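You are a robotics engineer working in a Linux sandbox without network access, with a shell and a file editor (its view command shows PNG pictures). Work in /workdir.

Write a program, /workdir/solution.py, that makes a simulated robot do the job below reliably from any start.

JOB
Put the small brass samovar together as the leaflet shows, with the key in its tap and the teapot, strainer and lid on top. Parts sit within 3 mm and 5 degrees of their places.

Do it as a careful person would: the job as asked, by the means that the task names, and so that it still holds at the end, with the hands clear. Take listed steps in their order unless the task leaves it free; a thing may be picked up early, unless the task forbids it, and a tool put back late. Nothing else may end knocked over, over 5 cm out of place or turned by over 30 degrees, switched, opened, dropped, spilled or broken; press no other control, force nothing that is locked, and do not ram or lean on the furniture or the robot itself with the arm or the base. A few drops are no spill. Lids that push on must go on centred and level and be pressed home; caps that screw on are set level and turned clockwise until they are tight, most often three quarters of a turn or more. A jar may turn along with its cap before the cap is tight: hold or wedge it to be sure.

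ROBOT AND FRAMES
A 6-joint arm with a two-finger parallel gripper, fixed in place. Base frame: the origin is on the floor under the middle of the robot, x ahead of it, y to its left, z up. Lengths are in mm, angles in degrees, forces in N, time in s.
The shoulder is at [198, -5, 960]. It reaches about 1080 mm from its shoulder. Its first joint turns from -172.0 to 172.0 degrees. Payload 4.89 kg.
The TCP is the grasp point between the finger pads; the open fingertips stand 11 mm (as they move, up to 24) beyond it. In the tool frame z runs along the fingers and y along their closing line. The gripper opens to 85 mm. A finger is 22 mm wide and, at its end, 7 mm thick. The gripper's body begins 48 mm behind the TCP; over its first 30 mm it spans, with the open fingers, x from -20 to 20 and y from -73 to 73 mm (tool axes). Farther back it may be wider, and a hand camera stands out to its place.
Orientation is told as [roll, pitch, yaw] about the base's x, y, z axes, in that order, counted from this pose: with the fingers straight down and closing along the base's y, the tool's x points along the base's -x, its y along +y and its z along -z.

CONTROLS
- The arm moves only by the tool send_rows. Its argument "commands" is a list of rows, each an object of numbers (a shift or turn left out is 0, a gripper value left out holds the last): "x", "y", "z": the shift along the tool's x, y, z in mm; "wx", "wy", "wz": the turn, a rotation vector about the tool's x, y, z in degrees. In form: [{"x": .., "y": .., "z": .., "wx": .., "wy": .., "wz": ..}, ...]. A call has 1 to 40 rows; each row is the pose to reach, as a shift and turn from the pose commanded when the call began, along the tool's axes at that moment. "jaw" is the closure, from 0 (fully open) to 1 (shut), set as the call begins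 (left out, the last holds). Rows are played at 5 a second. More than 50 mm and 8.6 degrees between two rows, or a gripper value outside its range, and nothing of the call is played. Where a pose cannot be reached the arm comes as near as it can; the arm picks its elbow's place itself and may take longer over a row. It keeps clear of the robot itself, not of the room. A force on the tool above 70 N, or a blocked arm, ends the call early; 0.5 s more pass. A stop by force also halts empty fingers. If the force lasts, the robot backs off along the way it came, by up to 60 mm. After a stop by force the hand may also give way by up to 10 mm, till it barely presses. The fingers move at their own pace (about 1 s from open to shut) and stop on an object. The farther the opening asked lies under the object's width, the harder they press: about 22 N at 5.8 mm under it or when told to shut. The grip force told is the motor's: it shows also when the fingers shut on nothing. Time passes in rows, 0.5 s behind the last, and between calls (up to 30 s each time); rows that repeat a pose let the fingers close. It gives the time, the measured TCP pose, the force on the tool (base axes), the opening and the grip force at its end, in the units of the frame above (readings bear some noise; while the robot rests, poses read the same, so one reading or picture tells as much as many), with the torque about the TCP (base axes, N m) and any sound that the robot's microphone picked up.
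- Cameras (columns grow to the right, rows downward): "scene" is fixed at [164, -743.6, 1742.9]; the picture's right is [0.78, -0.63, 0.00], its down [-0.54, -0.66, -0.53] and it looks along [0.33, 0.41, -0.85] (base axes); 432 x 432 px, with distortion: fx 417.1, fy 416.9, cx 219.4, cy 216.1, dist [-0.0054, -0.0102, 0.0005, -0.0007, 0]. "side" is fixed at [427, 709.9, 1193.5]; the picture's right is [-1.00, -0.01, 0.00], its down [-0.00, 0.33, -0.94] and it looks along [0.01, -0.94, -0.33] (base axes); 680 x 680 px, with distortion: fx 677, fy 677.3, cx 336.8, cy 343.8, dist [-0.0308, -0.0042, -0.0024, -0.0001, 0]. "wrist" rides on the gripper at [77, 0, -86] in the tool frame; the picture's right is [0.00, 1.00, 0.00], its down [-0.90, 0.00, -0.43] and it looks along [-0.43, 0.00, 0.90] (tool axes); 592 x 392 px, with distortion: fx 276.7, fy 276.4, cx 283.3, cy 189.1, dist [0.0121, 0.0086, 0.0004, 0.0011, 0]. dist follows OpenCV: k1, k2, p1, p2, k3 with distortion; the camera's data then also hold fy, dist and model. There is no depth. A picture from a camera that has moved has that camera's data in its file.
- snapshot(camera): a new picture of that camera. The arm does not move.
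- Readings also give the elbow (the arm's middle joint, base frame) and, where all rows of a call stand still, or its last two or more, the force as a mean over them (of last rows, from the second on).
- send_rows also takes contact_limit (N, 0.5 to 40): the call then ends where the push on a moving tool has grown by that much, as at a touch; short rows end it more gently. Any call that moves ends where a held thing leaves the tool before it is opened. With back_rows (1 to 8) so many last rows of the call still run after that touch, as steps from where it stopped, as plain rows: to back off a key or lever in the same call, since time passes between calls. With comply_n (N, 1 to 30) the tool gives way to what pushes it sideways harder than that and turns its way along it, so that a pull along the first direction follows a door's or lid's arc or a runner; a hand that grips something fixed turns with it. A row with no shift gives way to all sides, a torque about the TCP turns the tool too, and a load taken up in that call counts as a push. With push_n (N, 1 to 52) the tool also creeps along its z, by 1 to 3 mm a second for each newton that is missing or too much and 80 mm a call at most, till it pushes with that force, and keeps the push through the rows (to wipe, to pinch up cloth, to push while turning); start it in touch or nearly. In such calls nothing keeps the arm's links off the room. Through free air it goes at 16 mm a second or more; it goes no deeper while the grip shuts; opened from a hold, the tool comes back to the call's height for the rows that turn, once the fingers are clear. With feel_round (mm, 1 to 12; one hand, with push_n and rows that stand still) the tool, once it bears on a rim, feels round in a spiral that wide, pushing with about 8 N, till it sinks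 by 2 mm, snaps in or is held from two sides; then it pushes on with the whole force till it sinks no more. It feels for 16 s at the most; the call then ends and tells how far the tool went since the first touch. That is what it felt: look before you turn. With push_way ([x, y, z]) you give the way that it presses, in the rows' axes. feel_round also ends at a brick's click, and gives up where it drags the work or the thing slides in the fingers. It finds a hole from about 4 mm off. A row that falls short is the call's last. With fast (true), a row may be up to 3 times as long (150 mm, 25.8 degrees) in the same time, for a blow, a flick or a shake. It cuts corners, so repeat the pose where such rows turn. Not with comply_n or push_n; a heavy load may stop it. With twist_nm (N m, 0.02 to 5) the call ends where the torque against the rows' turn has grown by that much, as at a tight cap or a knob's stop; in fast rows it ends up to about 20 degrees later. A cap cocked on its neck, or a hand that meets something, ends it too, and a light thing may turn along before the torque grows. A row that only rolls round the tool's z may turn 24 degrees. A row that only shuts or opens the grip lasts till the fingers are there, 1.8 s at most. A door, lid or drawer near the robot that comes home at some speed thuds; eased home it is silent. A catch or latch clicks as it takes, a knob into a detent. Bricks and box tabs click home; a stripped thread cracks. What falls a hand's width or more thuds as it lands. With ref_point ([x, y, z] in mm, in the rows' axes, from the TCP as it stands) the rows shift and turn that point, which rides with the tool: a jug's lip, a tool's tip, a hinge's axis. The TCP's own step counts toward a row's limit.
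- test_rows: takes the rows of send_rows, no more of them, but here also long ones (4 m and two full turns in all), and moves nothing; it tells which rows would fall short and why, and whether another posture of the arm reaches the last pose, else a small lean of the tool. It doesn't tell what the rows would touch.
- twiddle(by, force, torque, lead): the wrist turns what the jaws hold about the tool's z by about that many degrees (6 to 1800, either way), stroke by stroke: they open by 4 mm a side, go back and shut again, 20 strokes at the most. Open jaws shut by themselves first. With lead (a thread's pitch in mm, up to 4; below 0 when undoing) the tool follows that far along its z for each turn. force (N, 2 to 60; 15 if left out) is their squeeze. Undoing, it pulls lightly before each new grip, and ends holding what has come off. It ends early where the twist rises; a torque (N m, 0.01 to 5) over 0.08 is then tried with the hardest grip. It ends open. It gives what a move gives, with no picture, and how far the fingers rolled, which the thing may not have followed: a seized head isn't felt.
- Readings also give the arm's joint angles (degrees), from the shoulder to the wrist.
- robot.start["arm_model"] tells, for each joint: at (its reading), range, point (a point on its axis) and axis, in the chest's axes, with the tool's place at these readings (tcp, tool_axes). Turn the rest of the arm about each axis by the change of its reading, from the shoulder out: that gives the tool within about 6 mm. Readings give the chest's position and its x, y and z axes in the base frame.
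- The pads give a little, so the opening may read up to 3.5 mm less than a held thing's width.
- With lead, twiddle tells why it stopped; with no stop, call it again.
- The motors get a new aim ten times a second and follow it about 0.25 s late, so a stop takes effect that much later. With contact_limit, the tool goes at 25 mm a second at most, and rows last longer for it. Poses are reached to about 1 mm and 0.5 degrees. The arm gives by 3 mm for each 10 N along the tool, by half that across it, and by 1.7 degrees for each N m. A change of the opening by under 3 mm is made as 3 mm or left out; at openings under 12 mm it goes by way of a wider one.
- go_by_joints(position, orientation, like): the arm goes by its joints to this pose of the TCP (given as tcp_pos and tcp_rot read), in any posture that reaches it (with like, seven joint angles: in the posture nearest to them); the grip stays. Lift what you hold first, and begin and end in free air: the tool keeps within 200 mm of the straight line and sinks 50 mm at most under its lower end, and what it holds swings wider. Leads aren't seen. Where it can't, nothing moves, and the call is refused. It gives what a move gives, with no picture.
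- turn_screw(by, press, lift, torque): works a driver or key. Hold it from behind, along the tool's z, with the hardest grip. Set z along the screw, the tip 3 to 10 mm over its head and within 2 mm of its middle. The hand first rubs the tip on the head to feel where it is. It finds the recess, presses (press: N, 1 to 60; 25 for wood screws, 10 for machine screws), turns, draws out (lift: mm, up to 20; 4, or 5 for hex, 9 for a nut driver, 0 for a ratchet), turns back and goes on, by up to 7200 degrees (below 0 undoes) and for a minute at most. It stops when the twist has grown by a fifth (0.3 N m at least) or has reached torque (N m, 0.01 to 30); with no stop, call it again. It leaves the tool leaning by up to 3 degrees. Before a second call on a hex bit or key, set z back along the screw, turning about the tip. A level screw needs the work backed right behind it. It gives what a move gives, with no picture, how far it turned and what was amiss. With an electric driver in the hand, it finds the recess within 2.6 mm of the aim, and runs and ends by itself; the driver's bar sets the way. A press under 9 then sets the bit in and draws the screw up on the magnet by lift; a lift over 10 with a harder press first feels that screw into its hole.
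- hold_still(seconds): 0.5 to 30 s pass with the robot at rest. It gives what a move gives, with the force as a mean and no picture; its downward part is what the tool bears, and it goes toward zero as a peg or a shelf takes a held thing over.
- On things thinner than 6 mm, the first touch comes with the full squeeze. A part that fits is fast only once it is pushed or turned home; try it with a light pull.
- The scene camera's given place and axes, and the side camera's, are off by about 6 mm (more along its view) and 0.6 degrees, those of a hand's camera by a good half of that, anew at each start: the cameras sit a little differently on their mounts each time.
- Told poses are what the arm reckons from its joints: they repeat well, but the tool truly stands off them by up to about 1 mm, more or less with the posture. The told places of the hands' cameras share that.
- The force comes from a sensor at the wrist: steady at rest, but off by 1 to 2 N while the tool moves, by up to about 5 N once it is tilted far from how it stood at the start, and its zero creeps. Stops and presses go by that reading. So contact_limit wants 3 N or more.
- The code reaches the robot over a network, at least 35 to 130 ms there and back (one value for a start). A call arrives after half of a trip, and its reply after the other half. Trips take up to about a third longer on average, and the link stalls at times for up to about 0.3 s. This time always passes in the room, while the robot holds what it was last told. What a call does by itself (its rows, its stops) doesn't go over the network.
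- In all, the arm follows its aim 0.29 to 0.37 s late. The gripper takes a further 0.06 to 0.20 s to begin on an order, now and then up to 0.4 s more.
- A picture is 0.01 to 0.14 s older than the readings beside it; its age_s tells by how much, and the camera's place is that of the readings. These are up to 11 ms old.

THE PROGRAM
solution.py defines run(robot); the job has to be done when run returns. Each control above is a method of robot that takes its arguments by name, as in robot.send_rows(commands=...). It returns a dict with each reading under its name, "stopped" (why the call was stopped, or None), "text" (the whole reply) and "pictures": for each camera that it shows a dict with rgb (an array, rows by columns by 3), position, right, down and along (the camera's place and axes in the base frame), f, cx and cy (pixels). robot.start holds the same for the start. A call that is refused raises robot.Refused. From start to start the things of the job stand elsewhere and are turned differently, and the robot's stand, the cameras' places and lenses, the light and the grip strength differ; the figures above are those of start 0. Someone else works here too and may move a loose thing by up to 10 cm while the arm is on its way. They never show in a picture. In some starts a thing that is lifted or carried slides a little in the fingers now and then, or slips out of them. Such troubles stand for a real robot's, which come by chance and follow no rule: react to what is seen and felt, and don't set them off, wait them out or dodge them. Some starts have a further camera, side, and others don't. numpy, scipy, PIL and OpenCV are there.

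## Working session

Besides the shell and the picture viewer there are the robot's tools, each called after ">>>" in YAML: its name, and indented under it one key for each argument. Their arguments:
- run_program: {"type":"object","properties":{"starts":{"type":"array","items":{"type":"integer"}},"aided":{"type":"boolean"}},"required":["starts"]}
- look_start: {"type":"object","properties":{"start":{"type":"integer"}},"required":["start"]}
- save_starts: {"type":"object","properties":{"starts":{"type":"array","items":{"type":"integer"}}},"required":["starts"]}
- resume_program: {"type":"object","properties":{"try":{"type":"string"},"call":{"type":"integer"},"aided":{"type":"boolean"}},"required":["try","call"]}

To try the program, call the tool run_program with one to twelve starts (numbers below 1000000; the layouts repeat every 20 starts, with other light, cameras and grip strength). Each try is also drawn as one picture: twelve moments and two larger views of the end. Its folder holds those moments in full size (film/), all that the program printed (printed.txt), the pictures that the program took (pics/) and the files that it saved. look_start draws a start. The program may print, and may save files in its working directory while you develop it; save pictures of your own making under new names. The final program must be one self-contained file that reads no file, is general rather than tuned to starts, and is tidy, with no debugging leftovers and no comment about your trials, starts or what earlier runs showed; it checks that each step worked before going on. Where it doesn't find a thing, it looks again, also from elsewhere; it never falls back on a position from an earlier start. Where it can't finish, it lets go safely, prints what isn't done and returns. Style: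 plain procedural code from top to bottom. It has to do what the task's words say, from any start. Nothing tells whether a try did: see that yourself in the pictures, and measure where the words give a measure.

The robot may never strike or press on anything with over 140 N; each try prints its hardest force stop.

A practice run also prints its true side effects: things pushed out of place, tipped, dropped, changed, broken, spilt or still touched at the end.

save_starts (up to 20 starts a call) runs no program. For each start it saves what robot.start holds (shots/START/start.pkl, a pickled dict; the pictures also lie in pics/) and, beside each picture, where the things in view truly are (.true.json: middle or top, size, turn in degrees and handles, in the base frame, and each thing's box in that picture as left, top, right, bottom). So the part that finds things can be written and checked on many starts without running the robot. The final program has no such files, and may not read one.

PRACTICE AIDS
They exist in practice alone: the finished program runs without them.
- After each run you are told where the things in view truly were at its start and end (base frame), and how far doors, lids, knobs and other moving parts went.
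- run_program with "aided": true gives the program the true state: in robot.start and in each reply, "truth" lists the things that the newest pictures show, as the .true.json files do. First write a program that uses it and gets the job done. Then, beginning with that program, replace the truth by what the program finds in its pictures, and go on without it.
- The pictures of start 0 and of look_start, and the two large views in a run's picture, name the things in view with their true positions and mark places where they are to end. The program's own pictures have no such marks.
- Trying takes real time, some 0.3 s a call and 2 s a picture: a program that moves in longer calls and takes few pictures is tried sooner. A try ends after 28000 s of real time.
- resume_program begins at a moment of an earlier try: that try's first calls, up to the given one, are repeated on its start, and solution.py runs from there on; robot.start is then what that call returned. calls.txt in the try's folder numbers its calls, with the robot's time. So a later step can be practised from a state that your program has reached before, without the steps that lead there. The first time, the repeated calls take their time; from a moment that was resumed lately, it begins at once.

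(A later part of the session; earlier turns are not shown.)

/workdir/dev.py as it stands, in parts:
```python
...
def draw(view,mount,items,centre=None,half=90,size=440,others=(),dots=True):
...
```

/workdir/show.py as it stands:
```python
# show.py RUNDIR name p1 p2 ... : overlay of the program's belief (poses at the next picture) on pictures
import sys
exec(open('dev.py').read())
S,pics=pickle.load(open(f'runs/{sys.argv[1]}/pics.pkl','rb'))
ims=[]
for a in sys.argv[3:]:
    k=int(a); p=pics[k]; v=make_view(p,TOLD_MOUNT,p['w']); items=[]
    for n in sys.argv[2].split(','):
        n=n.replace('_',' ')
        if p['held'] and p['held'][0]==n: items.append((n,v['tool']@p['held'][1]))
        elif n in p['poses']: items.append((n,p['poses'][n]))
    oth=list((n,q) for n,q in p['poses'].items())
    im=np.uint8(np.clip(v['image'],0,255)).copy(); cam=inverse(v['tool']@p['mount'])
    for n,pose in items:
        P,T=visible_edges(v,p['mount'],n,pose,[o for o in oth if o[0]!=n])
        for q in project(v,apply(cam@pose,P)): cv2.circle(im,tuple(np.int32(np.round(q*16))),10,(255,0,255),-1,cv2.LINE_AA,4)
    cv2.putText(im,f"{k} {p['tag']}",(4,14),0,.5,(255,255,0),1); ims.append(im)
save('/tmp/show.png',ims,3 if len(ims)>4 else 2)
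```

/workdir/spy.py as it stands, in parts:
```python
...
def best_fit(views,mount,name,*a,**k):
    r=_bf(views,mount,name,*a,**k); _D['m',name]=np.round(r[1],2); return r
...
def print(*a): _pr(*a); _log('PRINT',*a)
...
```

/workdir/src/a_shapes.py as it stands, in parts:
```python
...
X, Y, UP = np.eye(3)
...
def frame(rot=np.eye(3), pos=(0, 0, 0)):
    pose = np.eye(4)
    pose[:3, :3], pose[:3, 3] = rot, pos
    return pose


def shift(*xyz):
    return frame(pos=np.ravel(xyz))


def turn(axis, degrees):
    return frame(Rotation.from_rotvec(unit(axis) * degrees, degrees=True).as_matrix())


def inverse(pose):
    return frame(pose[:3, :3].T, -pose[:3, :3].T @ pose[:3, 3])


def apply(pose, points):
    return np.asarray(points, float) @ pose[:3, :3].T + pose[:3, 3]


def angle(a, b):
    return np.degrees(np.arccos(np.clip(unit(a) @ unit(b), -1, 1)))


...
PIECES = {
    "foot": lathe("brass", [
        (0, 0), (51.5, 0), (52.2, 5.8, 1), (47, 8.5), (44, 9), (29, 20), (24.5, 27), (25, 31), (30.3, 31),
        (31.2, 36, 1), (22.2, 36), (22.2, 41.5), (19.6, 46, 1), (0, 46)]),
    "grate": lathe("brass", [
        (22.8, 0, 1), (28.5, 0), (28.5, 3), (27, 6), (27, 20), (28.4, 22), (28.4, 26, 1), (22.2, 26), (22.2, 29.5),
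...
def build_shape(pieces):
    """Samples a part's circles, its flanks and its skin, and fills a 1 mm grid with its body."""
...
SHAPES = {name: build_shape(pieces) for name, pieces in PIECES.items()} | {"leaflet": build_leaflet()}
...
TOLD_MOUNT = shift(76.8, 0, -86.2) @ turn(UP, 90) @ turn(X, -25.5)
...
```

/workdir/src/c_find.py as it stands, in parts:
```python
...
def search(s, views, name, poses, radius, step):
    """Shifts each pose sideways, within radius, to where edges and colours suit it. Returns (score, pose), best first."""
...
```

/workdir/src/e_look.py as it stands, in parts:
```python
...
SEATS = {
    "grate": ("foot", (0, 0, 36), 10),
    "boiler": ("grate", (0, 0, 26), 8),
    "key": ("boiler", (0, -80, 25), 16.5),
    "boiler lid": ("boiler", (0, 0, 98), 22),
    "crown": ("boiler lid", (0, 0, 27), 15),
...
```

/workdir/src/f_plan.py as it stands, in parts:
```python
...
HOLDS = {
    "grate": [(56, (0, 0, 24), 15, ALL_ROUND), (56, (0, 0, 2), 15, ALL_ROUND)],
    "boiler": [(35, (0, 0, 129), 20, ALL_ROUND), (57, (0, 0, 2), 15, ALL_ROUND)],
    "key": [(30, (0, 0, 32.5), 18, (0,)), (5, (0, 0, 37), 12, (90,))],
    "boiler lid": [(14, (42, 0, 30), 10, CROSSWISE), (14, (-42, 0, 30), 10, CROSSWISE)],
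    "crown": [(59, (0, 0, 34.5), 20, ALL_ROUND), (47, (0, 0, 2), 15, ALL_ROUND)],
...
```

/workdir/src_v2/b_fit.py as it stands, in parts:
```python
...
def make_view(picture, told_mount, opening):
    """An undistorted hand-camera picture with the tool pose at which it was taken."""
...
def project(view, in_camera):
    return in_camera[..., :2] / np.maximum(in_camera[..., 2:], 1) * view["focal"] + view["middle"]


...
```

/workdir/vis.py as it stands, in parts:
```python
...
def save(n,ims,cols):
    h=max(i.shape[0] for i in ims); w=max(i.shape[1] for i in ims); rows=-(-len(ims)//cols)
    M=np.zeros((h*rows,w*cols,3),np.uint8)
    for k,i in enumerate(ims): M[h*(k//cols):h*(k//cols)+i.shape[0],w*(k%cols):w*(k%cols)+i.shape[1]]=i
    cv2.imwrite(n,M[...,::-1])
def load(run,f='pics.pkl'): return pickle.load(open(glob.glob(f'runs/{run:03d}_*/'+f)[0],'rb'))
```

```bash
cd /workdir; cp -r src src_v3; python3 sumry.py 025 | cut -c1-190
```

```text
== runs/025_start160 The samovar is put together.
   boiler | [89 p28 187s] remeasure ok grate [nan nan] n [0, 0]
   key | [93 p30 195s] plan_move lean 5 pick 5 direct True cost 85 w 30 depth 8.0 open 44
   boiler lid | [132 p41 271s] remeasure MOVED boiler [0.29] n [116]
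   boiler lid | [140 p42 291s] put_down tool [783. 83. 822.]
   boiler lid | [148 p46 304s] find_samovar tool [ 600. -266. 1013.]
   boiler lid | [178 p54 367s] locate boiler lid [0.78 0.7 ] seat [0.7 0. 0.4 0. ] err[ 0.2 -0.7 0. ] tilt 0.4/0 dyaw -0.1
   teapot | [239 p70 479s] remeasure ok crown [nan nan] n [0, 0]
   teapot lid | [274 p80 546s] plan_move lean 25 pick 7 direct True cost 48 w 14 depth 6.5 open 28
   teapot lid | [300 p86 590s] PRINT The samovar is put together.
== runs/025_start161 The samovar is put together.
   boiler | [90 p28 199s] remeasure ok grate [nan nan] n [0, 0]
   teapot | [212 p60 442s] remeasure ok crown [nan nan] n [0, 0]
   teapot lid | [274 p76 554s] PRINT The samovar is put together.
== runs/025_start162 The samovar is put together.
    | [28 p12 55s] take_stock table 739.5 mount [ 1. -2. 5.9 0.1 0.3 -0.1] missing ['teapot lid', 'holder']
   boiler | [62 p22 143s] locate boiler [0.66 0.64] err[-0.5 -3.1 -0.5] tilt 0.3/0 dyaw 0.0
   boiler | [71 p24 160s] check_in_hand w 36.0 [0.47] change [-0.1 -0.1 -0. 0.2 0.1 -0. ] err[-1.2 -2.9 -0.9] tilt 0.3/0 dyaw 0.5
   boiler | [73 p25 168s] check_in_hand w 36.0 [0.5] change [ 0.1 -0.1 4.6 -0.2 0.1 -0.1] err[ 1.6 -1.9 -1.1] tilt 0.4/1 dyaw 0.9
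   boiler | [88 p28 192s] remeasure ok grate [nan nan] n [0, 0]
   key | [103 p33 221s] check_in_hand w 29.6 [0.56] change [ 0.3 -0. 2. -0.1 -0.1 -0.4] err[-0.3 -0.9 -0.3] tilt 0.1/0 dyaw -0.1
   key | [118 p36 245s] locate key [0.42 0.67] seat [0.3 0.7 0.8 2.3] err[-0.3 -0.8 -1.9] tilt 0.8/0 dyaw 1.8
   boiler lid | [133 p41 277s] remeasure ok boiler [0.34] n [102]
   teapot | [192 p57 392s] check_in_hand w 76.0 [0.54] change [-0.2 -0. 5.1 0. 1.2 -0.4] err[ 0.5 -1.8 0.3] tilt 1.0/1 dyaw 0.8
   teapot | [207 p60 416s] remeasure ok crown [nan nan] n [0, 0]
   strainer | [253 p76 497s] survey
   teapot lid | [283 p84 554s] PRINT The samovar is put together.
== runs/025_start163 The samovar is put together.
   boiler | [88 p28 186s] remeasure ok grate [nan nan] n [0, 0]
   teapot | [206 p60 412s] remeasure ok crown [nan nan] n [0, 0]
   teapot lid | [266 p76 522s] PRINT The samovar is put together.
== runs/025_start164 The samovar is put together.
    | [28 p12 53s] take_stock table 740.2 mount [-3. -1.2 -4.7 0.2 -0.1 0.1] missing ['holder']
   boiler | [89 p28 183s] remeasure ok grate [nan nan] n [0, 0]
   boiler lid | [132 p41 268s] remeasure ok boiler [0.33] n [95]
   crown | [159 p48 318s] STOP stopped in row 4: the held thing left the tool; [-0.6, 2.0, -0.7]
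   crown | [160 p48 319s] forget_held tool [580. -38. 808.]
   crown | [160 p48 319s] PRINT Trying again: the crown slipped from its hold.
   crown | [194 p58 382s] locate crown [0.65 0.65] seat [0.4 0.4 0.4 0. ] err[-0. 0.4 -0. ] tilt 0.4/0 dyaw -0.0
   teapot | [206 p61 404s] PRINT Trying again: the fingers did not get hold of the teapot.
   teapot | [244 p73 470s] locate teapot [0.71 0.64] seat [0.6 0. 0.5 0.2] err[-0. 0.2 0. ] tilt 0.5/0 dyaw -0.5
   teapot | [244 p73 470s] remeasure ok crown [nan nan] n [0, 0]
   strainer | [258 p77 505s] STOP stopped in row 23: the held thing left the tool; [0.5, 0.5, -0.9]
   strainer | [259 p77 506s] forget_held tool [ 659. -412. 1092.]
   strainer | [259 p77 506s] PRINT Trying again: the strainer slipped from its hold.
   key | [263 p79 514s] locate key [0.43 0.53] seat [1.6 0.8 0.7 0.6] err[-0.2 0.4 -0.6] tilt 0.7/0 dyaw 0.3
   key | [263 p79 514s] remeasure ok boiler [0.53 0.35] n [248, 295]
   key | [292 p93 584s] survey
   strainer | [296 p95 622s] plan_move lean 65 pick 15 direct False cost 73 w 49 depth 11.0 open 63
   strainer | [306 p97 645s] STOP stopped in row 11: the held thing left the tool; [0.2, -1.3, 0.2]
   strainer | [312 p97 662s] put_down tool [621. 179. 801.]
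   strainer | [324 p103 683s] locate strainer [0.85 0.8 ] err[0.5 0.9 0.2] tilt 0.4/0 dyaw 0.0
   strainer | [352 p109 733s] locate strainer [0.65 0.66] seat [1. 0.1 0.4 0. ] err[-0.4 1.3 0.1] tilt 0.4/0 dyaw -0.0
   teapot lid | [381 p117 789s] PRINT The samovar is put together.
== runs/025_start165 The samovar is put together.
   grate | [42 p16 109s] STOP stopped in row 5: the held thing left the tool; [0.1, -1.0, 0.1]
   grate | [43 p16 110s] forget_held tool [ 632. -307. 803.]
   grate | [43 p16 110s] PRINT Trying again: the grate slipped from its hold.
   grate | [77 p26 174s] locate grate [0.59 0.64] seat [1. 0.1 0.6 0. ] err[-0.6 -1.1 0.5] tilt 0.6/0 dyaw -0.0
   boiler | [103 p34 225s] remeasure ok grate [nan nan] n [0, 0]
   key | [118 p39 254s] check_in_hand w 29.6 [0.52] change [ 0.3 0. 2.7 0.2 -0.1 0.1] err[-0.2 -1. 0.4] tilt 0.4/1 dyaw 0.5
   boiler lid | [155 p50 321s] STOP stopped in row 5: the held thing left the tool; [-0.5, 0.1, 0.2]
   boiler lid | [156 p50 322s] forget_held tool [ 632. -440. 936.]
   boiler lid | [156 p50 322s] PRINT Trying again: the boiler lid slipped from its hold.
   boiler lid | [175 p57 373s] remeasure ok boiler [0.35] n [100]
   boiler lid | [190 p60 398s] locate boiler lid [0.65 0.54] seat [0.4 0.2 0.3 0.4] err[-0.3 -1. 0.4] tilt 0.3/0 dyaw 0.5
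   teapot | [238 p73 496s] check_in_hand w 76.0 [0.59] change [ 0.6 -0. 0.7 -0.1 -3.8 -0.2] err[ 0.1 -0.2 5.1] tilt 3.5/1 dyaw 0.3
   teapot | [240 p74 499s] check_in_hand w 76.0 [0.62] change [ 0.3 -0. 0.7 -0. 1.2 0. ] err[-0.6 -0.3 4.4] tilt 1.2/4 dyaw 0.3
   teapot | [245 p74 508s] lower short 5.3 force [-0.5 -0.7 2.5]
   teapot | [247 p75 510s] check_in_hand w 76.0 [0.59] change [-0. 0. -0. -0. -0. -0.1] err[-0.6 -0.6 4.6] tilt 0.2/3 dyaw 0.4
   teapot | [249 p76 515s] check_in_hand w 76.0 [0.62] change [-0.1 0.1 0.9 -0. 0.8 -0.1] err[-0.7 -1. 3.1] tilt 1.1/3 dyaw 0.5
   teapot | [257 p77 527s] lower short 3.0 force [0. 0.7 2.1]
   teapot | [259 p78 530s] check_in_hand w 76.0 [0.6] change [-0. 0. 0.1 -0. 0. -0. ] err[-0.1 -0.8 2.8] tilt 0.1/2 dyaw 0.5
   teapot | [261 p79 534s] check_in_hand w 76.0 [0.63] change [ 0.1 0. -0.2 -0. -0.2 -0.1] err[ 0.1 -0.5 2.8] tilt 0.1/2 dyaw 0.0
   teapot | [263 p80 537s] check_in_hand w 76.0 [0.61] change [-0. 0. 0.1 -0.1 0.1 0.1] err[-0.7 -0.7 3.1] tilt 0.4/2 dyaw 0.4
   teapot | [270 p80 548s] lower short 3.0 force [-0.8 -0.3 1.7]
   teapot | [274 p82 555s] check_in_hand w 76.0 [0.61] change [ 0.1 0. -0.1 0. -0. -0.1] err[-0.1 -0.5 2.7] tilt 0.2/2 dyaw 0.5
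   teapot | [276 p83 558s] check_in_hand w 76.0 [0.61] change [ 0. 0. -0.2 -0. -0.2 0. ] err[ 0.1 -1. 3.6] tilt 0.5/2 dyaw -0.0
   teapot | [283 p83 569s] lower short 3.6 force [-0.1 -0.4 2. ]
   teapot | [285 p84 571s] check_in_hand w 76.0 [0.61] change [ 0. 0. -0.1 -0. -0.1 -0. ] err[-0.1 -0.3 3.8] tilt 0.3/3 dyaw -0.0
   teapot | [287 p85 576s] check_in_hand w 76.0 [0.63] change [-0. 0. 0.2 -0. 0.2 -0.1] err[-0.6 -0.8 3.4] tilt 0.1/2 dyaw 0.6
   teapot | [289 p86 578s] check_in_hand w 76.0 [0.61] change [ 0. -0. -0.1 -0. -0.1 0.1] err[ 0.2 -0.2 3.6] tilt 0.2/2 dyaw 0.4
   teapot | [296 p86 590s] lower short 3.8 force [0.1 0.5 2.3]
   teapot | [298 p87 592s] check_in_hand w 76.0 [0.62] change [-0.1 0. 0.3 -0. 0.1 -0. ] err[-0.1 -0.8 2.8] tilt 0.6/3 dyaw 0.4
   teapot | [300 p88 596s] check_in_hand w 76.0 [0.62] change [ 0.1 0. -0.2 0. -0.1 -0.2] err[ 0.3 -1.1 3.6] tilt 0.0/2 dyaw 0.6
   teapot | [302 p89 599s] check_in_hand w 76.0 [0.61] change [ 0.1 -0. 0.1 -0. 0.1 0.1] err[ 0.4 -0.4 3.5] tilt 0.1/2 dyaw -0.0
   teapot | [309 p89 610s] lower short 3.8 force [-0.5 0. 1.7]
   teapot | [311 p90 612s] check_in_hand w 76.0 [0.59] change [ 0.4 0. -0. -0. 0.3 0. ] err[-0.2 -0.6 3.4] tilt 0.3/2 dyaw 0.5
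   teapot | [311 p90 612s] PRINT Trying again: the teapot does not go into its seat.
   teapot | [313 p91 618s] check_in_hand w 76.0 [0.41] change [-0. -0. -3.9 -0. 7.1 -0.4] err[-0.4 -0.2 7.7] tilt 6.9/2 dyaw 0.6
   teapot | [316 p91 623s] lower short 10.2 force [ 0.1 -0.6 1.5]
   teapot | [318 p91 628s] put_down tool [ 512. -241. 847.]
   teapot | [329 p95 657s] check_in_hand w 75.6 [0.7] change [ 0.1 -0.1 -1. -0.1 -3.2 0.2] err[ 0.1 -0.4 1.2] tilt 3.3/0 dyaw 0.2
   teapot | [331 p96 666s] check_in_hand w 75.6 [0.69] change [-0. -0. 0.2 -0.1 0.1 -0. ] err[-0.4 -1.1 0.8] tilt 0.4/3 dyaw 0.2
   teapot | [333 p97 669s] check_in_hand w 75.6 [0.69] change [ 0. -0. 0.1 -0.1 0.1 0. ] err[ 0. -1.5 1.6] tilt 0.2/3 dyaw 0.2
   teapot | [340 p97 680s] lower short 2.1 force [-0.6 0.1 1.7]
   teapot | [346 p99 689s] locate teapot [0.69 0.64] seat [2.1 0.1 0.2 0.1] err[-0.2 -1. 0. ] tilt 0.2/0 dyaw 0.3
   teapot | [346 p99 689s] remeasure ok crown [nan nan] n [0, 0]
   teapot lid | [382 p109 758s] plan_move lean 25 pick 12 direct True cost 53 w 14 depth 6.5 open 28
   teapot lid | [408 p115 803s] PRINT The samovar is put together.
== runs/025_start166 The samovar is put together.
   boiler | [90 p28 188s] remeasure ok grate [nan nan] n [0, 0]
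   boiler lid | [135 p41 273s] remeasure ok boiler [0.35] n [98]
   teapot | [217 p64 425s] remeasure ok crown [nan nan] n [0, 0]
   teapot lid | [279 p80 536s] PRINT The samovar is put together.
== runs/025_start167 The samovar is put together.
   boiler | [88 p28 187s] remeasure ok grate [nan nan] n [0, 0]
   teapot | [206 p60 410s] remeasure ok crown [nan nan] n [0, 0]
   teapot lid | [267 p76 523s] PRINT The samovar is put together.
== runs/025_start168 The samovar is put together.
   boiler | [87 p28 192s] remeasure ok grate [nan nan] n [0, 0]
   key | [91 p30 200s] plan_move lean 5 pick 5 direct True cost 84 w 30 depth 8.0 open 44
   boiler lid | [132 p41 282s] remeasure ok boiler [0.35] n [112]
   teapot | [191 p57 396s] check_in_hand w 75.8 [0.66] change [ 0.1 0. 2.6 -0. -0.1 -0.1] err[-0.2 -0.7 1.6] tilt 0.1/1 dyaw 0.2
   teapot | [206 p60 420s] remeasure ok crown [nan nan] n [0, 0]
   teapot lid | [242 p71 496s] PRINT Trying again: the teapot lid is no longer where it was.
   teapot lid | [280 p83 560s] locate teapot lid [0.74 0.71] seat [0.9 0.1 0.3 0. ] err[ 0.5 -0.5 0.9] tilt 0.3/0 dyaw -0.0
   teapot lid | [280 p83 560s] remeasure ok strainer [0.36 0.35] n [63, 63]
   teapot lid | [280 p83 560s] PRINT The samovar is put together.
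== runs/025_start169 The samovar is put together.
   boiler | [89 p28 194s] remeasure ok grate [nan nan] n [0, 0]
   key | [117 p36 246s] locate key [0.5 0.61] seat [1.8 1.6 2.4 1.4] err[ 1.3 -1.3 -1.9] tilt 2.4/0 dyaw 1.5
   teapot | [206 p60 417s] remeasure ok crown [nan nan] n [0, 0]
   teapot lid | [268 p76 536s] remeasure ok strainer [0.59 0.34] n [40, 44]
   teapot lid | [268 p76 536s] PRINT The samovar is put together.
```

```bash
cd /workdir && sed -n '/^\[19[4-9]/,/^\[218/p' runs/025_start164/log.txt | cut -c1-150; sed -n '/^\[22[0-9]/,/^\[240/p' runs/025_start165/log.txt | cut -c1-170; python3 show.py 025_start165 teapot 72 73 74 75 76 95
```

```text
[194 p58 382s] locate crown [0.65 0.65] seat [0.4 0.4 0.4 0. ] err[-0.   0.4 -0. ] tilt 0.4/0 dyaw -0.0
[194 p58 382s] remeasure ok boiler lid [0.57 0.49] n [139, 140]
[194 p58 382s] remeasure ok boiler [0.45 0.54] n [364, 399]
[194 p58 382s] round teapot
[198 p60 389s] locate teapot [0.71 0.74] err[-0.1  0.6  0.1] tilt 0.2/0 dyaw -1.1
[198 p60 389s] plan_move lean 0 pick 0 direct True cost 15 w 79 depth 18.0 open 85
[204 p61 401s]    STOP stopped in row 6: the force on the tool changed   [-0.3, 0.2, 0.1]
[206 p61 404s] PRINT Trying again: the fingers did not get hold of the teapot.
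[206 p61 404s] round teapot
[218 p67 422s] locate teapot [0.7  0.71] err[-0.5  0.8 -0.1] tilt 0.2/0 dyaw -0.4
[223 p68 464s] locate crown [0.64 0.7 ] seat [0.5 0.3 0.5 0. ] err[-0.4 -1.3  0.1] tilt 0.5/0 dyaw -0.0
[223 p68 464s] remeasure ok boiler lid [0.51 0.54] n [136, 141]
[223 p68 464s] remeasure ok boiler [0.56 0.6 ] n [375, 397]
[223 p68 464s] round teapot
[227 p70 472s] locate teapot [0.65 0.67] err[-0.2 -1.2 -0.1] tilt 0.3/0 dyaw -0.2
[227 p70 472s] plan_move lean 0 pick 0 direct True cost 17 w 79 depth 18.0 open 85
[236 p72 488s] check_in_hand w 75.6 [0.62] change [-0.  -0.1 -0.5 -0.1 -0.6  0. ] err[-1.1 -1.1  0.1] tilt 0.5/0 dyaw -0.2
[236 p72 488s] way teapot (577,-612,34) (649,-411,34) (649,-411,253) (649,-231,253)
[238 p73 496s] check_in_hand w 76.0 [0.59] change [ 0.6 -0.   0.7 -0.1 -3.8 -0.2] err[ 0.1 -0.2  5.1] tilt 3.5/1 dyaw 0.3
[238 p73 496s] remeasure ok crown [0.73] n [127]
[240 p74 499s] check_in_hand w 76.0 [0.62] change [ 0.3 -0.   0.7 -0.   1.2  0. ] err[-0.6 -0.3  4.4] tilt 1.2/4 dyaw 0.3
```

View /tmp/show.png

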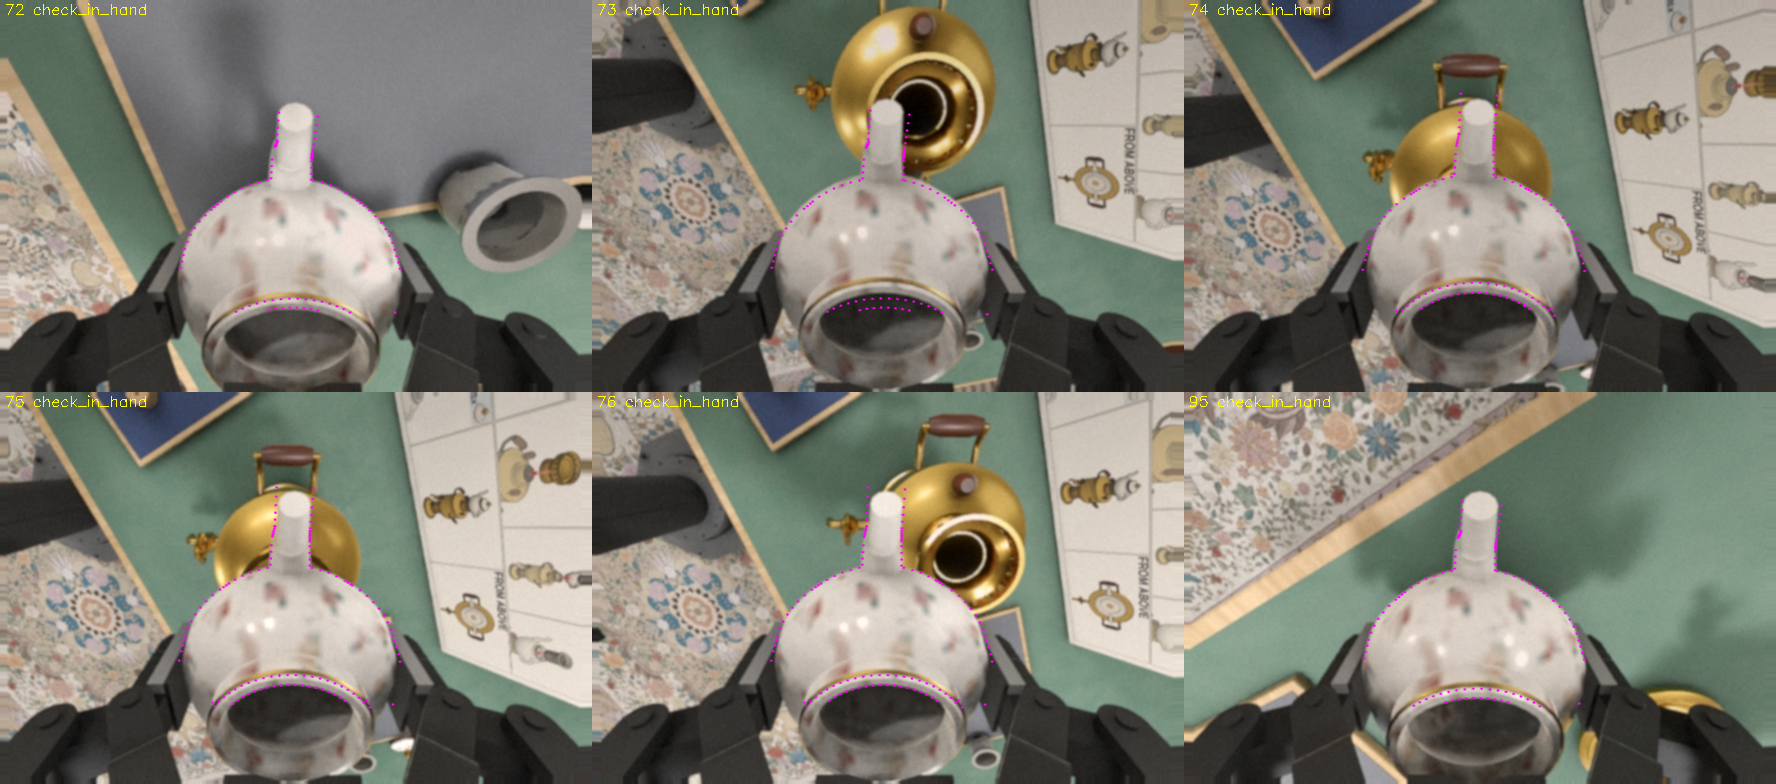

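```bash
cd /workdir && sed -n 60,151p src/b_fit.py
```

```text
def nearest_edges(view, pixels, normals, reach):
    """Offset along each normal to the likeliest colour step within reach, and the step's strength."""
    steps = np.arange(-reach - 1, reach + 1.1, 0.5)
    line = pixels[:, None] + steps[:, None] * normals[:, None]
    profile = 0
    for aside in (-1.2, 0, 1.2):
        where = np.float32(line + aside * (normals[:, ::-1] * [1, -1])[:, None])
        profile += cv2.remap(view["image"], where, None, cv2.INTER_LINEAR, borderMode=cv2.BORDER_REPLICATE) / 3
    slope = np.linalg.norm(profile[:, 2:] - profile[:, :-2], axis=2)
    left, mid, right = slope[:, :-2], slope[:, 1:-1], slope[:, 2:]
    merit = ((mid >= left) & (mid > right)) * mid / (mid + 25) * np.exp(-(steps[2:-2] / reach) ** 2)
    rows, best = np.arange(len(pixels)), merit.argmax(1)
    left, mid, right = left[rows, best], mid[rows, best], right[rows, best]
    offset = steps[2:-2][best] + np.clip(0.25 * (right - left) / np.maximum(2 * mid - left - right, 1e-3), -0.25, 0.25)
    return offset, np.where(merit[rows, best] > 0, mid ** 2 / (mid ** 2 + 8 ** 2), 0)


def edge_scores(view, pixels, normals, shifts):
    """How well an outline lies on the picture's edges under each of the shifts."""
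    doubled = np.c_[normals[:, 0] ** 2 - normals[:, 1] ** 2, 2 * normals[:, 0] * normals[:, 1]]
    found = sample(view["edges"], np.float32(shifts)[:, None] + np.float32(pixels))
    return found.reshape(len(shifts), -1) @ np.float32(doubled).ravel() / len(pixels)


def common_shift(view, pixels, normals, reach):
    """Like nearest_edges, but the whole outline moves as one."""
    shifts = np.mgrid[-reach:reach + 1, -reach:reach + 1].reshape(2, -1).T
    scores = edge_scores(view, pixels, normals, shifts)
    best = (scores - 0.1 * ((shifts / reach) ** 2).sum(1) * scores.max()).argmax()
    return normals @ shifts[best], np.full(len(pixels), max(scores[best], 0) ** 2)


def nudge(step):
    return frame(Rotation.from_rotvec(step[3:]).as_matrix(), step[:3])


def pose_error(pose, reference):
    """Shift and rotation vector (radians) from reference to pose, in the reference's frame."""
    change = inverse(reference) @ pose
    return np.r_[change[:3, 3], Rotation.from_matrix(change[:3, :3]).as_rotvec()]


def edge_equations(view, mount, pose, points, tangents, reach):
    """Edge offsets in pixels, their strengths, and their derivatives by the part's and the camera's pose."""
    to_camera = inverse(view["tool"] @ mount) @ pose
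    pixels, normals = edge_pixels(view, to_camera, points, tangents)
    offset, strength = (common_shift if reach > 6 else nearest_edges)(view, pixels, normals, reach)
    p = apply(to_camera, points)
    pull = normals * view["focal"] / p[:, 2:]
    pull = np.c_[pull, -(pull * p[:, :2]).sum(1) / p[:, 2]]
    local = pull @ to_camera[:3, :3]
    return offset, strength, np.c_[local, np.cross(points, local), -pull, -np.cross(p, pull)]


def fit_pose(views, mount, name, pose, slack=(20, 20), others=(), reaches=(5, 4, 3, 2.5, 2, 1.5, 1.5),
             about=np.eye(4), free_mount=False):
    """Moves a part's model (and on request the camera's mount) until its edges lie on those in the views.

    slack tells how far the given pose is trusted, as (mm, degrees) or as six values along and about the
    axes of the frame "about" on the part. Returns the pose, each view's share of matching edges, and the mount.
    """
    slack = np.repeat(slack, 6 // len(slack)) * np.repeat([1, np.pi / 180], 3)
    trust = np.r_[slack, [5] * 3, [0.012] * 3] ** -2.0
    pose, back = pose @ about, inverse(about)
    first_pose, first_mount, count = pose, mount, 12 if free_mount else 6
    for k, reach in enumerate(reaches):
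        if k % 3 == 0:
            edges = [visible_edges(view, mount, name, pose @ back, others) for view in views]
        normal, right = np.diag(trust), -trust * np.r_[pose_error(pose, first_pose), pose_error(mount, first_mount)]
        matches = np.full(len(views), np.nan)
        for i, (view, (points, tangents)) in enumerate(zip(views, edges)):
            if len(points) >= 12:
                offset, weight, slopes = edge_equations(
                    view, mount, pose, apply(back, points), tangents @ about[:3, :3], reach)
                matches[i] = np.mean(weight * np.exp(-(offset / 0.9) ** 2))
                if reach <= 6:
                    weight = weight / (1 + (offset / (0.35 * reach)) ** 2) ** 2
                normal = normal + slopes.T @ (slopes * weight[:, None])
                right = right + slopes.T @ (weight * offset)
        step = np.linalg.solve(normal[:count, :count], right[:count])
        pose = pose @ nudge(step[:6])
        if free_mount:
            mount = mount @ nudge(step[6:])
    return pose @ back, matches, mount


def best_fit(views, mount, name, poses, slack, **options):
    """Fits the part from each of the poses. Returns the best pose and its matches (0 where it doesn't show)."""
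    fits = [fit_pose(views, mount, name, pose, slack, **options)[:2] for pose in poses]
    return max(((pose, np.nan_to_num(matches)) for pose, matches in fits), key=lambda fit: fit[1].sum())
```

```bash
cd /workdir && cat > prep2.py <<'E'
# in-hand sequences with truth
import re
exec(open('dev.py').read())
out=[]
for d in sorted(glob.glob('runs/01[468]*')+glob.glob('runs/02[35]*')):
    if not glob.glob(d+'/pics.pkl'): continue
    S,pics=pickle.load(open(d+'/pics.pkl','rb')); seq=None
    for i,q in enumerate(pics):
        if q['held'] is None or not q['tag'].startswith('check_in_hand'):
            if q['held'] is None: seq=None
            continue
        name=q['held'][0]
        if seq is None: seq=dict(d=d[5:],name=name,first=q['held'][1],pics=[]); out.append(seq)
        seq['pics'].append({k:v for k,v in q.items() if k not in('poses','T')}|dict(T=q['T'].get(name),i=i))
pickle.dump(out,open('inhand.pkl','wb')); print(len(out),sum(len(s['pics']) for s in out))
E
cat > t24.py <<'E'
import sys,collections
exec(open('dev.py').read())
from multiprocessing import Pool
SEQ=pickle.load(open('inhand.pkl','rb'))
exec(open('strat.py').read())
def one(seq):
    name,held=seq['name'],seq['first']; hold=min(HOLDS[name],key=lambda h:np.linalg.norm(apply(held,h[1])*[1,1,.3])+abs(h[0]-seq['pics'][0]['w'])); R={}
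    for sn in sys.argv[1].split(','):
        h=held; r=[]
        for q in seq['pics'][:5]:
            view=make_view(q,TOLD_MOUNT,q['w']); h,m=globals()[sn](view,q['mount'],name,h,hold); t=q['T']; pose=view['tool']@h
            c=apply(pose,[*{'boiler':[0,-24.5],'teapot':[-2,0]}.get(name,[0,0]),t['size'][2]/2])-t['centre']
            r.append((c[2],angle(pose[:3,2],UP)-t['tilt'],m,*c[:2]))
        R[sn]=np.array(r)
    return seq['d'],name,seq['pics'][0]['i'],R
names=[a.replace('_',' ') for a in sys.argv[2:]]
R=Pool(2).map(one,[s for s in SEQ if (not names or s['name'] in names) and s['pics'][0]['T']['tilt']<25],4)
for sn in sys.argv[1].split(','):
    print('==',sn)
    for n in SEATS:
        rs=[(d,i,r[sn]) for d,nn,i,r in R if nn==n]
        if not rs: continue
        a=np.vstack([r for _,_,r in rs]); bad=[f"{d[1:3]}/{d[9:]}p{i}:{r[np.abs(r[:,0]).argmax(),0]:.0f},{r[np.abs(r[:,1]).argmax(),1]:.0f}" for d,i,r in rs if np.abs(r[:,0]).max()>2.2 or np.abs(r[:,1]).max()>2.5]
        print(f"{n:10} n{len(a)} z {a[:,0].mean():.1f}±{a[:,0].std():.2f} tilt rms {np.sqrt((a[:,1]**2).mean()):.2f} xy {a[:,3:].std():.2f} m {np.percentile(a[:,2],2):.2f}",*bad)
E
cat > strat.py <<'E'
def mk(view,mount,name,held,hold):
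    about=frame(held[:3,:3].T,hold[1])
    def fit(slides,swings,slack):
        poses=[shift(-slide*UP)@view['tool']@held@about@sw@inverse(about) for slide in slides for sw in swings]
        return best_fit([view],mount,name,poses,slack,about=about)
    return fit
I=[np.eye(4)]
def old(view,mount,name,held,hold):
    fit=mk(view,mount,name,held,hold); slack=(0.5,0.15,2,1 if name=="key" else 0.3,2,1.5)
    pose,matches=fit([0],I,slack)
    small=[turn(Y,sw) for sw in (range(-15,16,3) if name=="boiler lid" else (-6,0,6))]+([turn(X,-9),turn(X,9)] if name=="key" else [])
    moved,better=fit((-3,0,3,6,10),small,slack)
    if better[0]>matches[0]+.04: pose,matches=moved,better
    return inverse(view['tool'])@pose,matches[0]
def new(view,mount,name,held,hold):
    fit=mk(view,mount,name,held,hold); slack=(0.5,0.15,2,1 if name=="key" else 0.3,2,1.5); tight=(0.3,0.15,2,slack[3],0.3,1)
    pose,matches=fit([0],I,tight)
    moved,better=fit((-2,2,4,6,8,11),I,tight)
    if better[0]>matches[0]+.02: pose,matches=moved,better
    small=[turn(Y,sw) for sw in (range(-15,16,3) if name=="boiler lid" else (-6,-3,0,3,6))]+([turn(X,-9),turn(X,9)] if name=="key" else [])
    moved,better=fit((-3,0,3,6,10),small,slack)
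    if better[0]>matches[0]+.04: pose,matches=moved,better
    return inverse(view['tool'])@pose,matches[0]
E
export OMP_NUM_THREADS=1 OPENBLAS_NUM_THREADS=1; python3 prep2.py; time timeout 500 python3 t24.py old,new
```

```text
322 875
== old
grate      n108 z 1.1±2.21 tilt rms 0.58 xy 0.74 m 0.52 18/22p48:23,1
boiler     n108 z 1.1±7.64 tilt rms 0.45 xy 3.93 m 0.41 14/64p24:74,1 18/18p72:21,0 18/22p72:21,0
key        n116 z -0.1±0.56 tilt rms 0.39 xy 0.68 m 0.48
boiler lid n123 z 6.2±29.80 tilt rms 0.90 xy 4.22 m 0.16 14/62p47:168,6 14/62p56:238,1 14/62p65:132,7 14/67p40:102,-1 18/18p64:22,0 18/22p64:23,0 18/36p60:21,0
crown      n104 z 3.1±20.94 tilt rms 7.44 xy 17.45 m 0.44 14/71p48:214,-76 18/22p40:23,0 23/16p74:2,4 25/161p48:3,-1
teapot     n103 z 7.7±36.52 tilt rms 15.13 xy 8.58 m 0.12 14/62p86:238,-22 14/62p91:168,1 14/62p96:238,-152 16/4p56:1,3 18/1p54:22,0 18/18p56:21,0 18/22p56:22,1 18/36p52:21,0 25/165p72:5,-3 25/165p95:2,3
strainer   n95 z 0.3±0.53 tilt rms 0.44 xy 0.66 m 0.58
teapot lid n83 z -0.2±0.54 tilt rms 0.53 xy 0.74 m 0.59
== new
grate      n108 z 1.0±2.21 tilt rms 0.47 xy 0.73 m 0.52 18/22p48:23,0
boiler     n108 z 1.1±7.66 tilt rms 0.42 xy 3.94 m 0.43 14/64p24:74,0 18/18p72:21,0 18/22p72:21,0
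key        n116 z -0.0±0.58 tilt rms 0.43 xy 0.68 m 0.47
boiler lid n123 z 6.1±28.76 tilt rms 0.47 xy 4.18 m 0.16 14/62p47:159,0 14/62p56:226,4 14/62p65:131,0 14/67p40:106,-1 18/18p64:22,0 18/22p64:23,0 18/36p60:21,0
crown      n104 z 3.1±20.92 tilt rms 7.44 xy 17.45 m 0.44 14/71p48:214,-76 18/22p40:23,0 23/16p74:2,3 25/161p48:3,-1
teapot     n103 z 7.8±36.35 tilt rms 15.17 xy 8.60 m 0.15 14/62p86:238,-22 14/62p91:169,0 14/62p96:235,-152 16/4p56:1,-3 16/62p68:2,3 16/65p67:0,3 18/1p54:22,0 18/18p56:21,0 18/22p56:21,0 18/36p52:21,3 23/16p82:2,3 23/3p62:3,3 25/161p56:2,1 25/162p56:4,3 25/165p72:4,-3 25/165p95:2,3 25/166p60:2,-4
strainer   n95 z 0.3±0.54 tilt rms 0.33 xy 0.66 m 0.58
teapot lid n83 z -0.2±0.53 tilt rms 0.55 xy 0.75 m 0.61
real	7m36.557s
user	14m53.305s
sys	0m1.037s
```

```bash
cd /workdir && cat > t25.py <<'E'
import sys
exec(open('dev.py').read())
SEQ=[s for s in pickle.load(open('inhand.pkl','rb')) if s['name']=='teapot' and s['d'][:3] in('025','023')]
pickle.dump(SEQ+[s for s in pickle.load(open('inhand.pkl','rb')) if s['name']=='teapot' and s['d'][:3]=='016'],open('inhand_t.pkl','wb'))
ims=[]
for s in [SEQ[k] for k in (5,7,8,11)]:
    q=s['pics'][0]; view=make_view(q,TOLD_MOUNT,q['w']); pose=view['tool']@s['first']
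    c=project(view,apply(inverse(view['tool']@q['mount'])@pose,[0,0,50]))
    ims.append(draw(view,q['mount'],[('teapot',pose)],centre=(290,240),half=150,size=750))
    print(s['d'],q['i'],np.round(s['first'][:3,3],1),np.round(s['first'][:3,0],2))
save('/tmp/show.png',ims,2)
E
python3 t25.py
```

```text
025_start160 66 [-0.9  0.  26.3] [ 0.96 -0.26 -0.  ]
025_start162 56 [ 0.  -0.  27.1] [ 1.  0. -0.]
025_start163 56 [-0.  -0.  26.8] [ 1.  0. -0.]
025_start165 95 [ 0.2  0.  26.8] [-1. -0.  0.]
```

View /tmp/show.png

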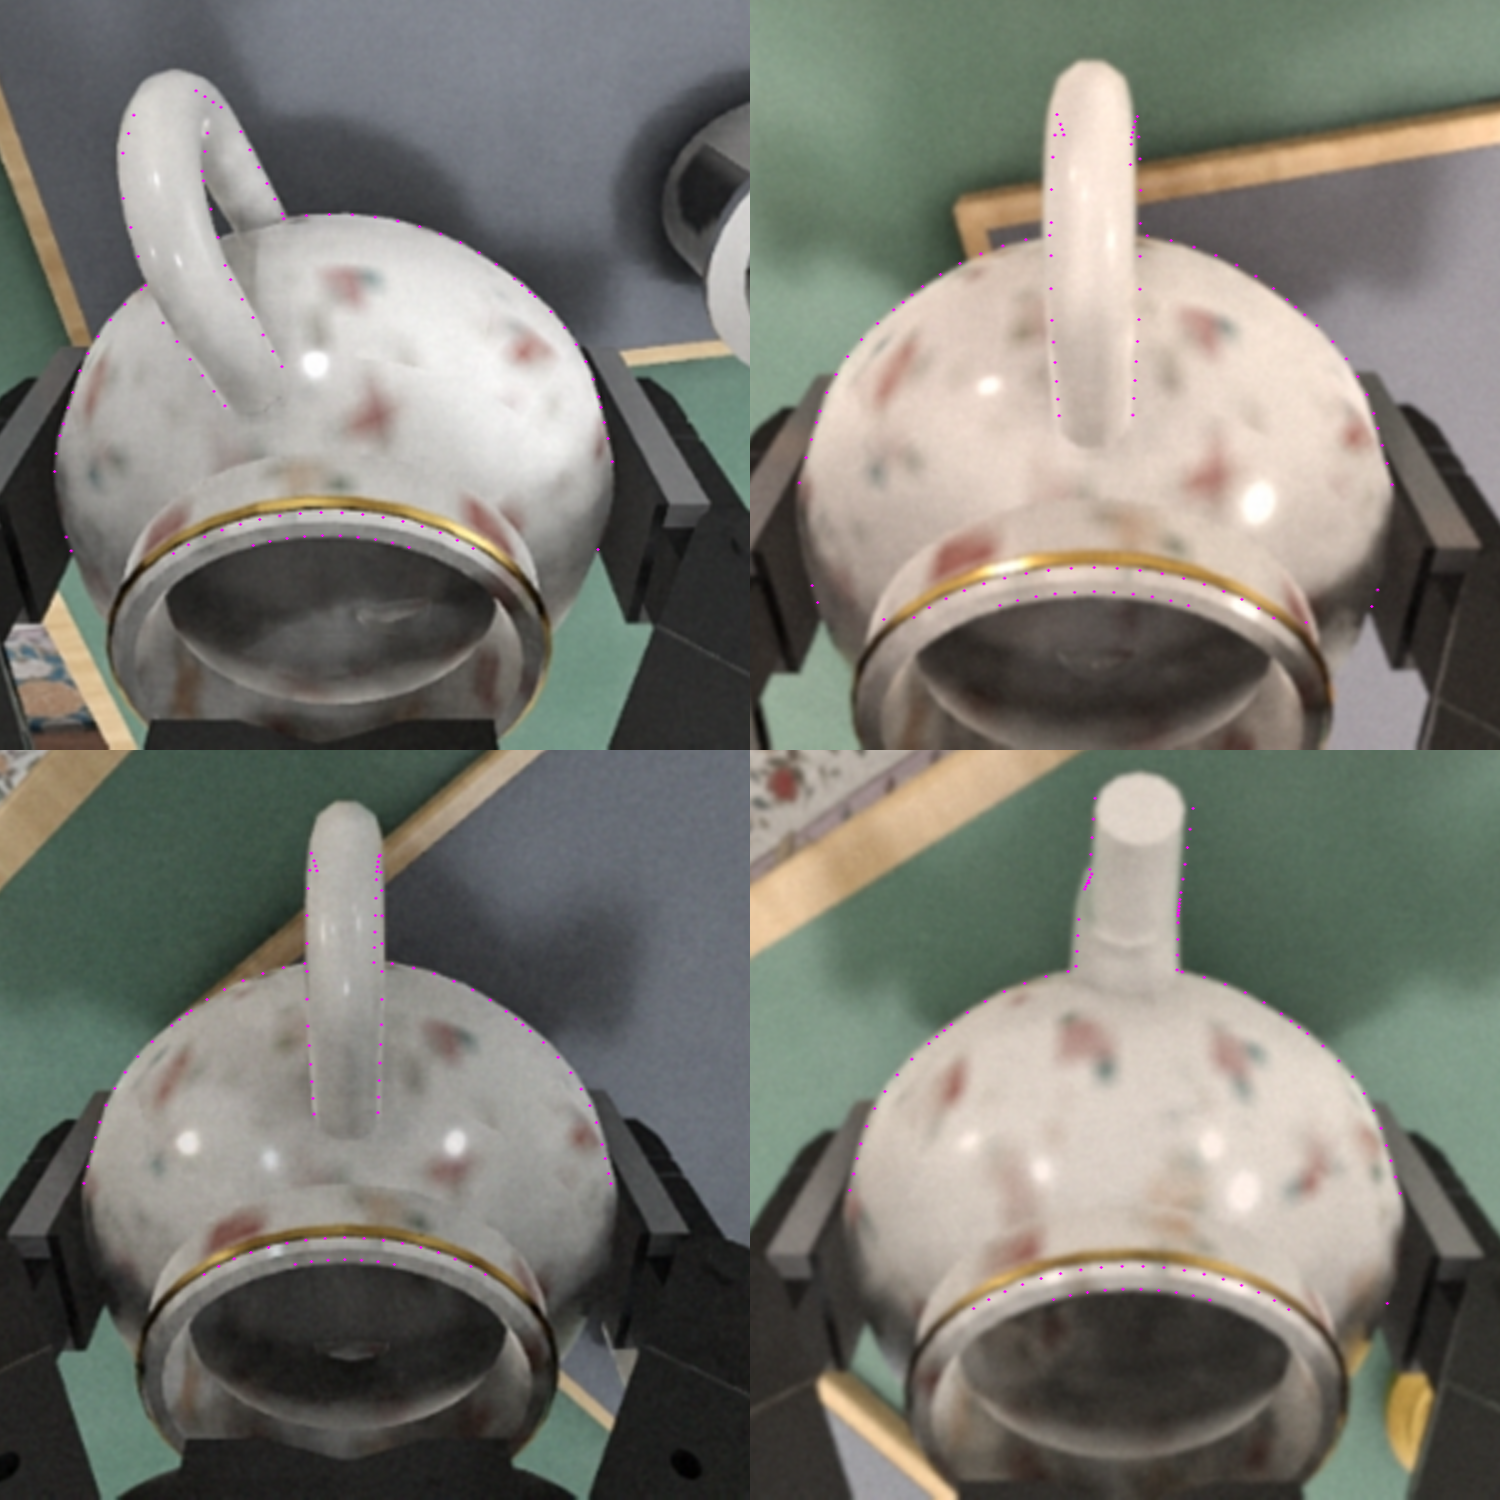

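```bash
cd /workdir && cat >> strat.py <<'E'
def mkstrat(margin):
  def st(view,mount,name,held,hold):
    fit=mk(view,mount,name,held,hold); slack=(0.5,0.15,2,1 if name=="key" else 0.3,2,1.5); tight=(0.4,0.15,2,slack[3],0.4,1)
    pose,matches=fit([0],I,tight)
    moved,better=fit((-2,2,4,6,8,11),I,tight)
    if better[0]>matches[0]+.02: pose,matches=moved,better
    if margin<1:
        small=[turn(Y,sw) for sw in (range(-15,16,3) if name=="boiler lid" else (-6,0,6))]+([turn(X,-9),turn(X,9)] if name=="key" else [])
        moved,better=fit((0,5),small,slack)
        if better[0]>matches[0]+margin: pose,matches=moved,better
    return inverse(view['tool'])@pose,matches[0]
  return st
pure,m08=mkstrat(1),mkstrat(.08)
import os
if os.environ.get('BAND'):
    r,z=map(float,os.environ['BAND'].split(','))
    c,prof,pl=PIECES['teapot'][0]; k=prof.index((24,56))
    prof=prof[:k+1]+[(24,z-.2),(r,z,1),(24.4,64,1)]+prof[k+2:]
    SHAPES['teapot']=build_shape([(c,prof,pl)]+PIECES['teapot'][1:])
E
sed -i "s/SEQ=pickle.load(open('inhand.pkl','rb'))/import os; SEQ=pickle.load(open(os.environ.get('SET','inhand.pkl'),'rb'))/" t24.py
export OMP_NUM_THREADS=1 OPENBLAS_NUM_THREADS=1 SET=inhand_t.pkl; time python3 t24.py pure,m08; for b in 24.8,62.2 25,62.6 25,61.8; do echo BAND $b; BAND=$b python3 t24.py pure,m08; done
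```

```text
== pure
teapot     n65 z 0.3±0.62 tilt rms 0.43 xy 0.72 m 0.51
== m08
teapot     n65 z 0.3±0.62 tilt rms 0.43 xy 0.72 m 0.51
BAND 24.8,62.2
== pure
teapot     n65 z 0.6±0.58 tilt rms 0.33 xy 0.71 m 0.57
== m08
teapot     n65 z 0.6±0.58 tilt rms 0.33 xy 0.71 m 0.57
BAND 25,62.6
== pure
teapot     n65 z 0.5±0.59 tilt rms 0.36 xy 0.71 m 0.57
== m08
teapot     n65 z 0.5±0.59 tilt rms 0.36 xy 0.71 m 0.57
BAND 25,61.8
== pure
teapot     n65 z 0.5±0.71 tilt rms 0.40 xy 0.71 m 0.46 25/161p56:3,0
== m08
teapot     n65 z 0.5±0.71 tilt rms 0.40 xy 0.71 m 0.46 25/161p56:3,0
real	0m14.217s
user	0m23.907s
sys	0m0.431s
```

```bash
cd /workdir && python3 - <<'E'
import pickle
S=[s for s in pickle.load(open('inhand.pkl','rb')) if s['d'][:3] in('025','023','016') and s['name']!='teapot']; pickle.dump(S,open('inhand_o.pkl','wb')); print(len(S))
E
export OMP_NUM_THREADS=1 OPENBLAS_NUM_THREADS=1 SET=inhand_o.pkl; time timeout 550 python3 t24.py m08; grep -h "check_in_hand" runs/0{16,17,22,23,25}*/log.txt | python3 -c "
import sys,re
for l in sys.stdin:
    c=[float(x) for x in re.search(r'change \[(.*?)\]',l)[1].split()]
    if max(map(abs,c[3:]))>3: print(l[:150].rstrip())" | head -30
```

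```text
169
== m08
grate      n67 z 0.9±0.55 tilt rms 0.54 xy 0.76 m 0.51
boiler     n67 z 0.1±0.58 tilt rms 0.44 xy 1.25 m 0.43
key        n75 z 0.1±0.64 tilt rms 0.44 xy 0.68 m 0.48 16/68p58:2,2
boiler lid n71 z 0.6±0.51 tilt rms 0.32 xy 0.71 m 0.59
crown      n67 z 0.5±2.57 tilt rms 0.43 xy 0.66 m 0.34 23/16p74:-15,0 25/161p48:3,-1
strainer   n61 z 0.4±0.51 tilt rms 0.36 xy 0.70 m 0.59
teapot lid n54 z -0.1±0.52 tilt rms 0.39 xy 0.78 m 0.56
[190 p56 360s] check_in_hand w 75.7 [0.73] change [-0.2  0.  -1.1  0.  -3.5  0.1] err[-0.5 -0.7  1.2] tilt 3.5/0 dyaw -0.6
[131 p41 256s] check_in_hand w 13.9 [0.68] change [ 0.3  0.   0.  -0.3 -4.7  0.5] err[0.5 0.2 0.7] tilt 4.6/5 dyaw 0.9
[165 p53 324s] check_in_hand w 14.0 [0.6] change [ 0.1  0.   0.2 -0.1 -4.8 -0.1] err[0.8 0.7 0.3] tilt 5.0/5 dyaw 0.8
[142 p44 324s] check_in_hand w 30.0 [0.54] change [ 0.1 -0.1  0.8 -0.  -0.5  4.1] err[ 1.4 -0.7 -0.6] tilt 1.4/2 dyaw 3.9
[203 p64 516s] check_in_hand w 14.0 [0.65] change [ 0.3 -0.   0.7 -0.  -7.2 -0.9] err[ 0.8  0.9 -0.1] tilt 7.1/7 dyaw -0.1
[188 p61 441s] check_in_hand w 14.0 [0.63] change [ 0.1  0.   0.1 -0.1 -3.6 -0.2] err[0.7 0.8 0.4] tilt 3.4/4 dyaw 0.6
[237 p75 537s] check_in_hand w 57.2 [0.4] change [ 0.7 -0.  -3.3  0.  -3.7  0. ] err[ 1.3  0.1 -1.4] tilt 3.9/0 dyaw -0.0
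[239 p76 539s] check_in_hand w 57.2 [0.57] change [-0.3 -0.1 -2.8  0.   4.2  0. ] err[0.2 1.  1.8] tilt 4.4/4 dyaw -0.0
[155 p47 338s] check_in_hand w 14.0 [0.67] change [ 0.2  0.1  0.1 -0.  -3.9  1. ] err[-0.3  1.2 -0.2] tilt 4.2/4 dyaw -0.1
[238 p73 496s] check_in_hand w 76.0 [0.59] change [ 0.6 -0.   0.7 -0.1 -3.8 -0.2] err[ 0.1 -0.2  5.1] tilt 3.5/1 dyaw 0.3
[313 p91 618s] check_in_hand w 76.0 [0.41] change [-0.  -0.  -3.9 -0.   7.1 -0.4] err[-0.4 -0.2  7.7] tilt 6.9/2 dyaw 0.6
[329 p95 657s] check_in_hand w 75.6 [0.7] change [ 0.1 -0.1 -1.  -0.1 -3.2  0.2] err[ 0.1 -0.4  1.2] tilt 3.3/0 dyaw 0.2
real	1m14.476s
user	2m22.413s
sys	0m0.629s
```

```bash
cd /workdir && sed -n '/^\[22[5-9]/,/^\[25[0-9]/p' runs/023_start16/log.txt | cut -c1-160; python3 show.py 023_start16 crown 74 75 76; cp /tmp/show.png /tmp/a.png; python3 show.py 025_start161 crown 48 49 50; python3 -c "
import cv2,numpy as np
cv2.imwrite('/tmp/show.png',np.vstack([cv2.imread('/tmp/a.png'),cv2.imread('/tmp/show.png')]))"
```

```text
[226 p72 510s] locate crown [0.76 0.71] err[ 0.7 -0.2  0.7] tilt 22.1/23 dyaw -0.0
[226 p72 510s] plan_move lean 0 pick 22 direct True cost 15 w 59 depth 20.0 open 73
[235 p74 528s] check_in_hand w 57.5 [0.67] change [ 0.1 -0.  -0.4  0.  -0.3  0. ] err[ 0.6 -0.   1. ] tilt 23.0/23 dyaw 0.0
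[235 p74 528s] way crown (497,169,25) (497,169,34) (616,200,35) (735,23,40) (735,23,34) (735,23,233) (735,-137,233)
[237 p75 537s] check_in_hand w 57.2 [0.4] change [ 0.7 -0.  -3.3  0.  -3.7  0. ] err[ 1.3  0.1 -1.4] tilt 3.9/0 dyaw -0.0
[237 p75 537s] remeasure ok boiler lid [0.7] n [205]
[239 p76 539s] check_in_hand w 57.2 [0.57] change [-0.3 -0.1 -2.8  0.   4.2  0. ] err[0.2 1.  1.8] tilt 4.4/4 dyaw -0.0
[246 p76 551s] lower short 1.2 force [-0.7  0.8  1.8]
[248 p76 555s] round crown
[252 p78 560s] locate crown [0.72 0.74] seat [0.6 0.1 0.3 0. ] err[1.1 0.2 0.1] tilt 0.3/0 dyaw -0.0
```

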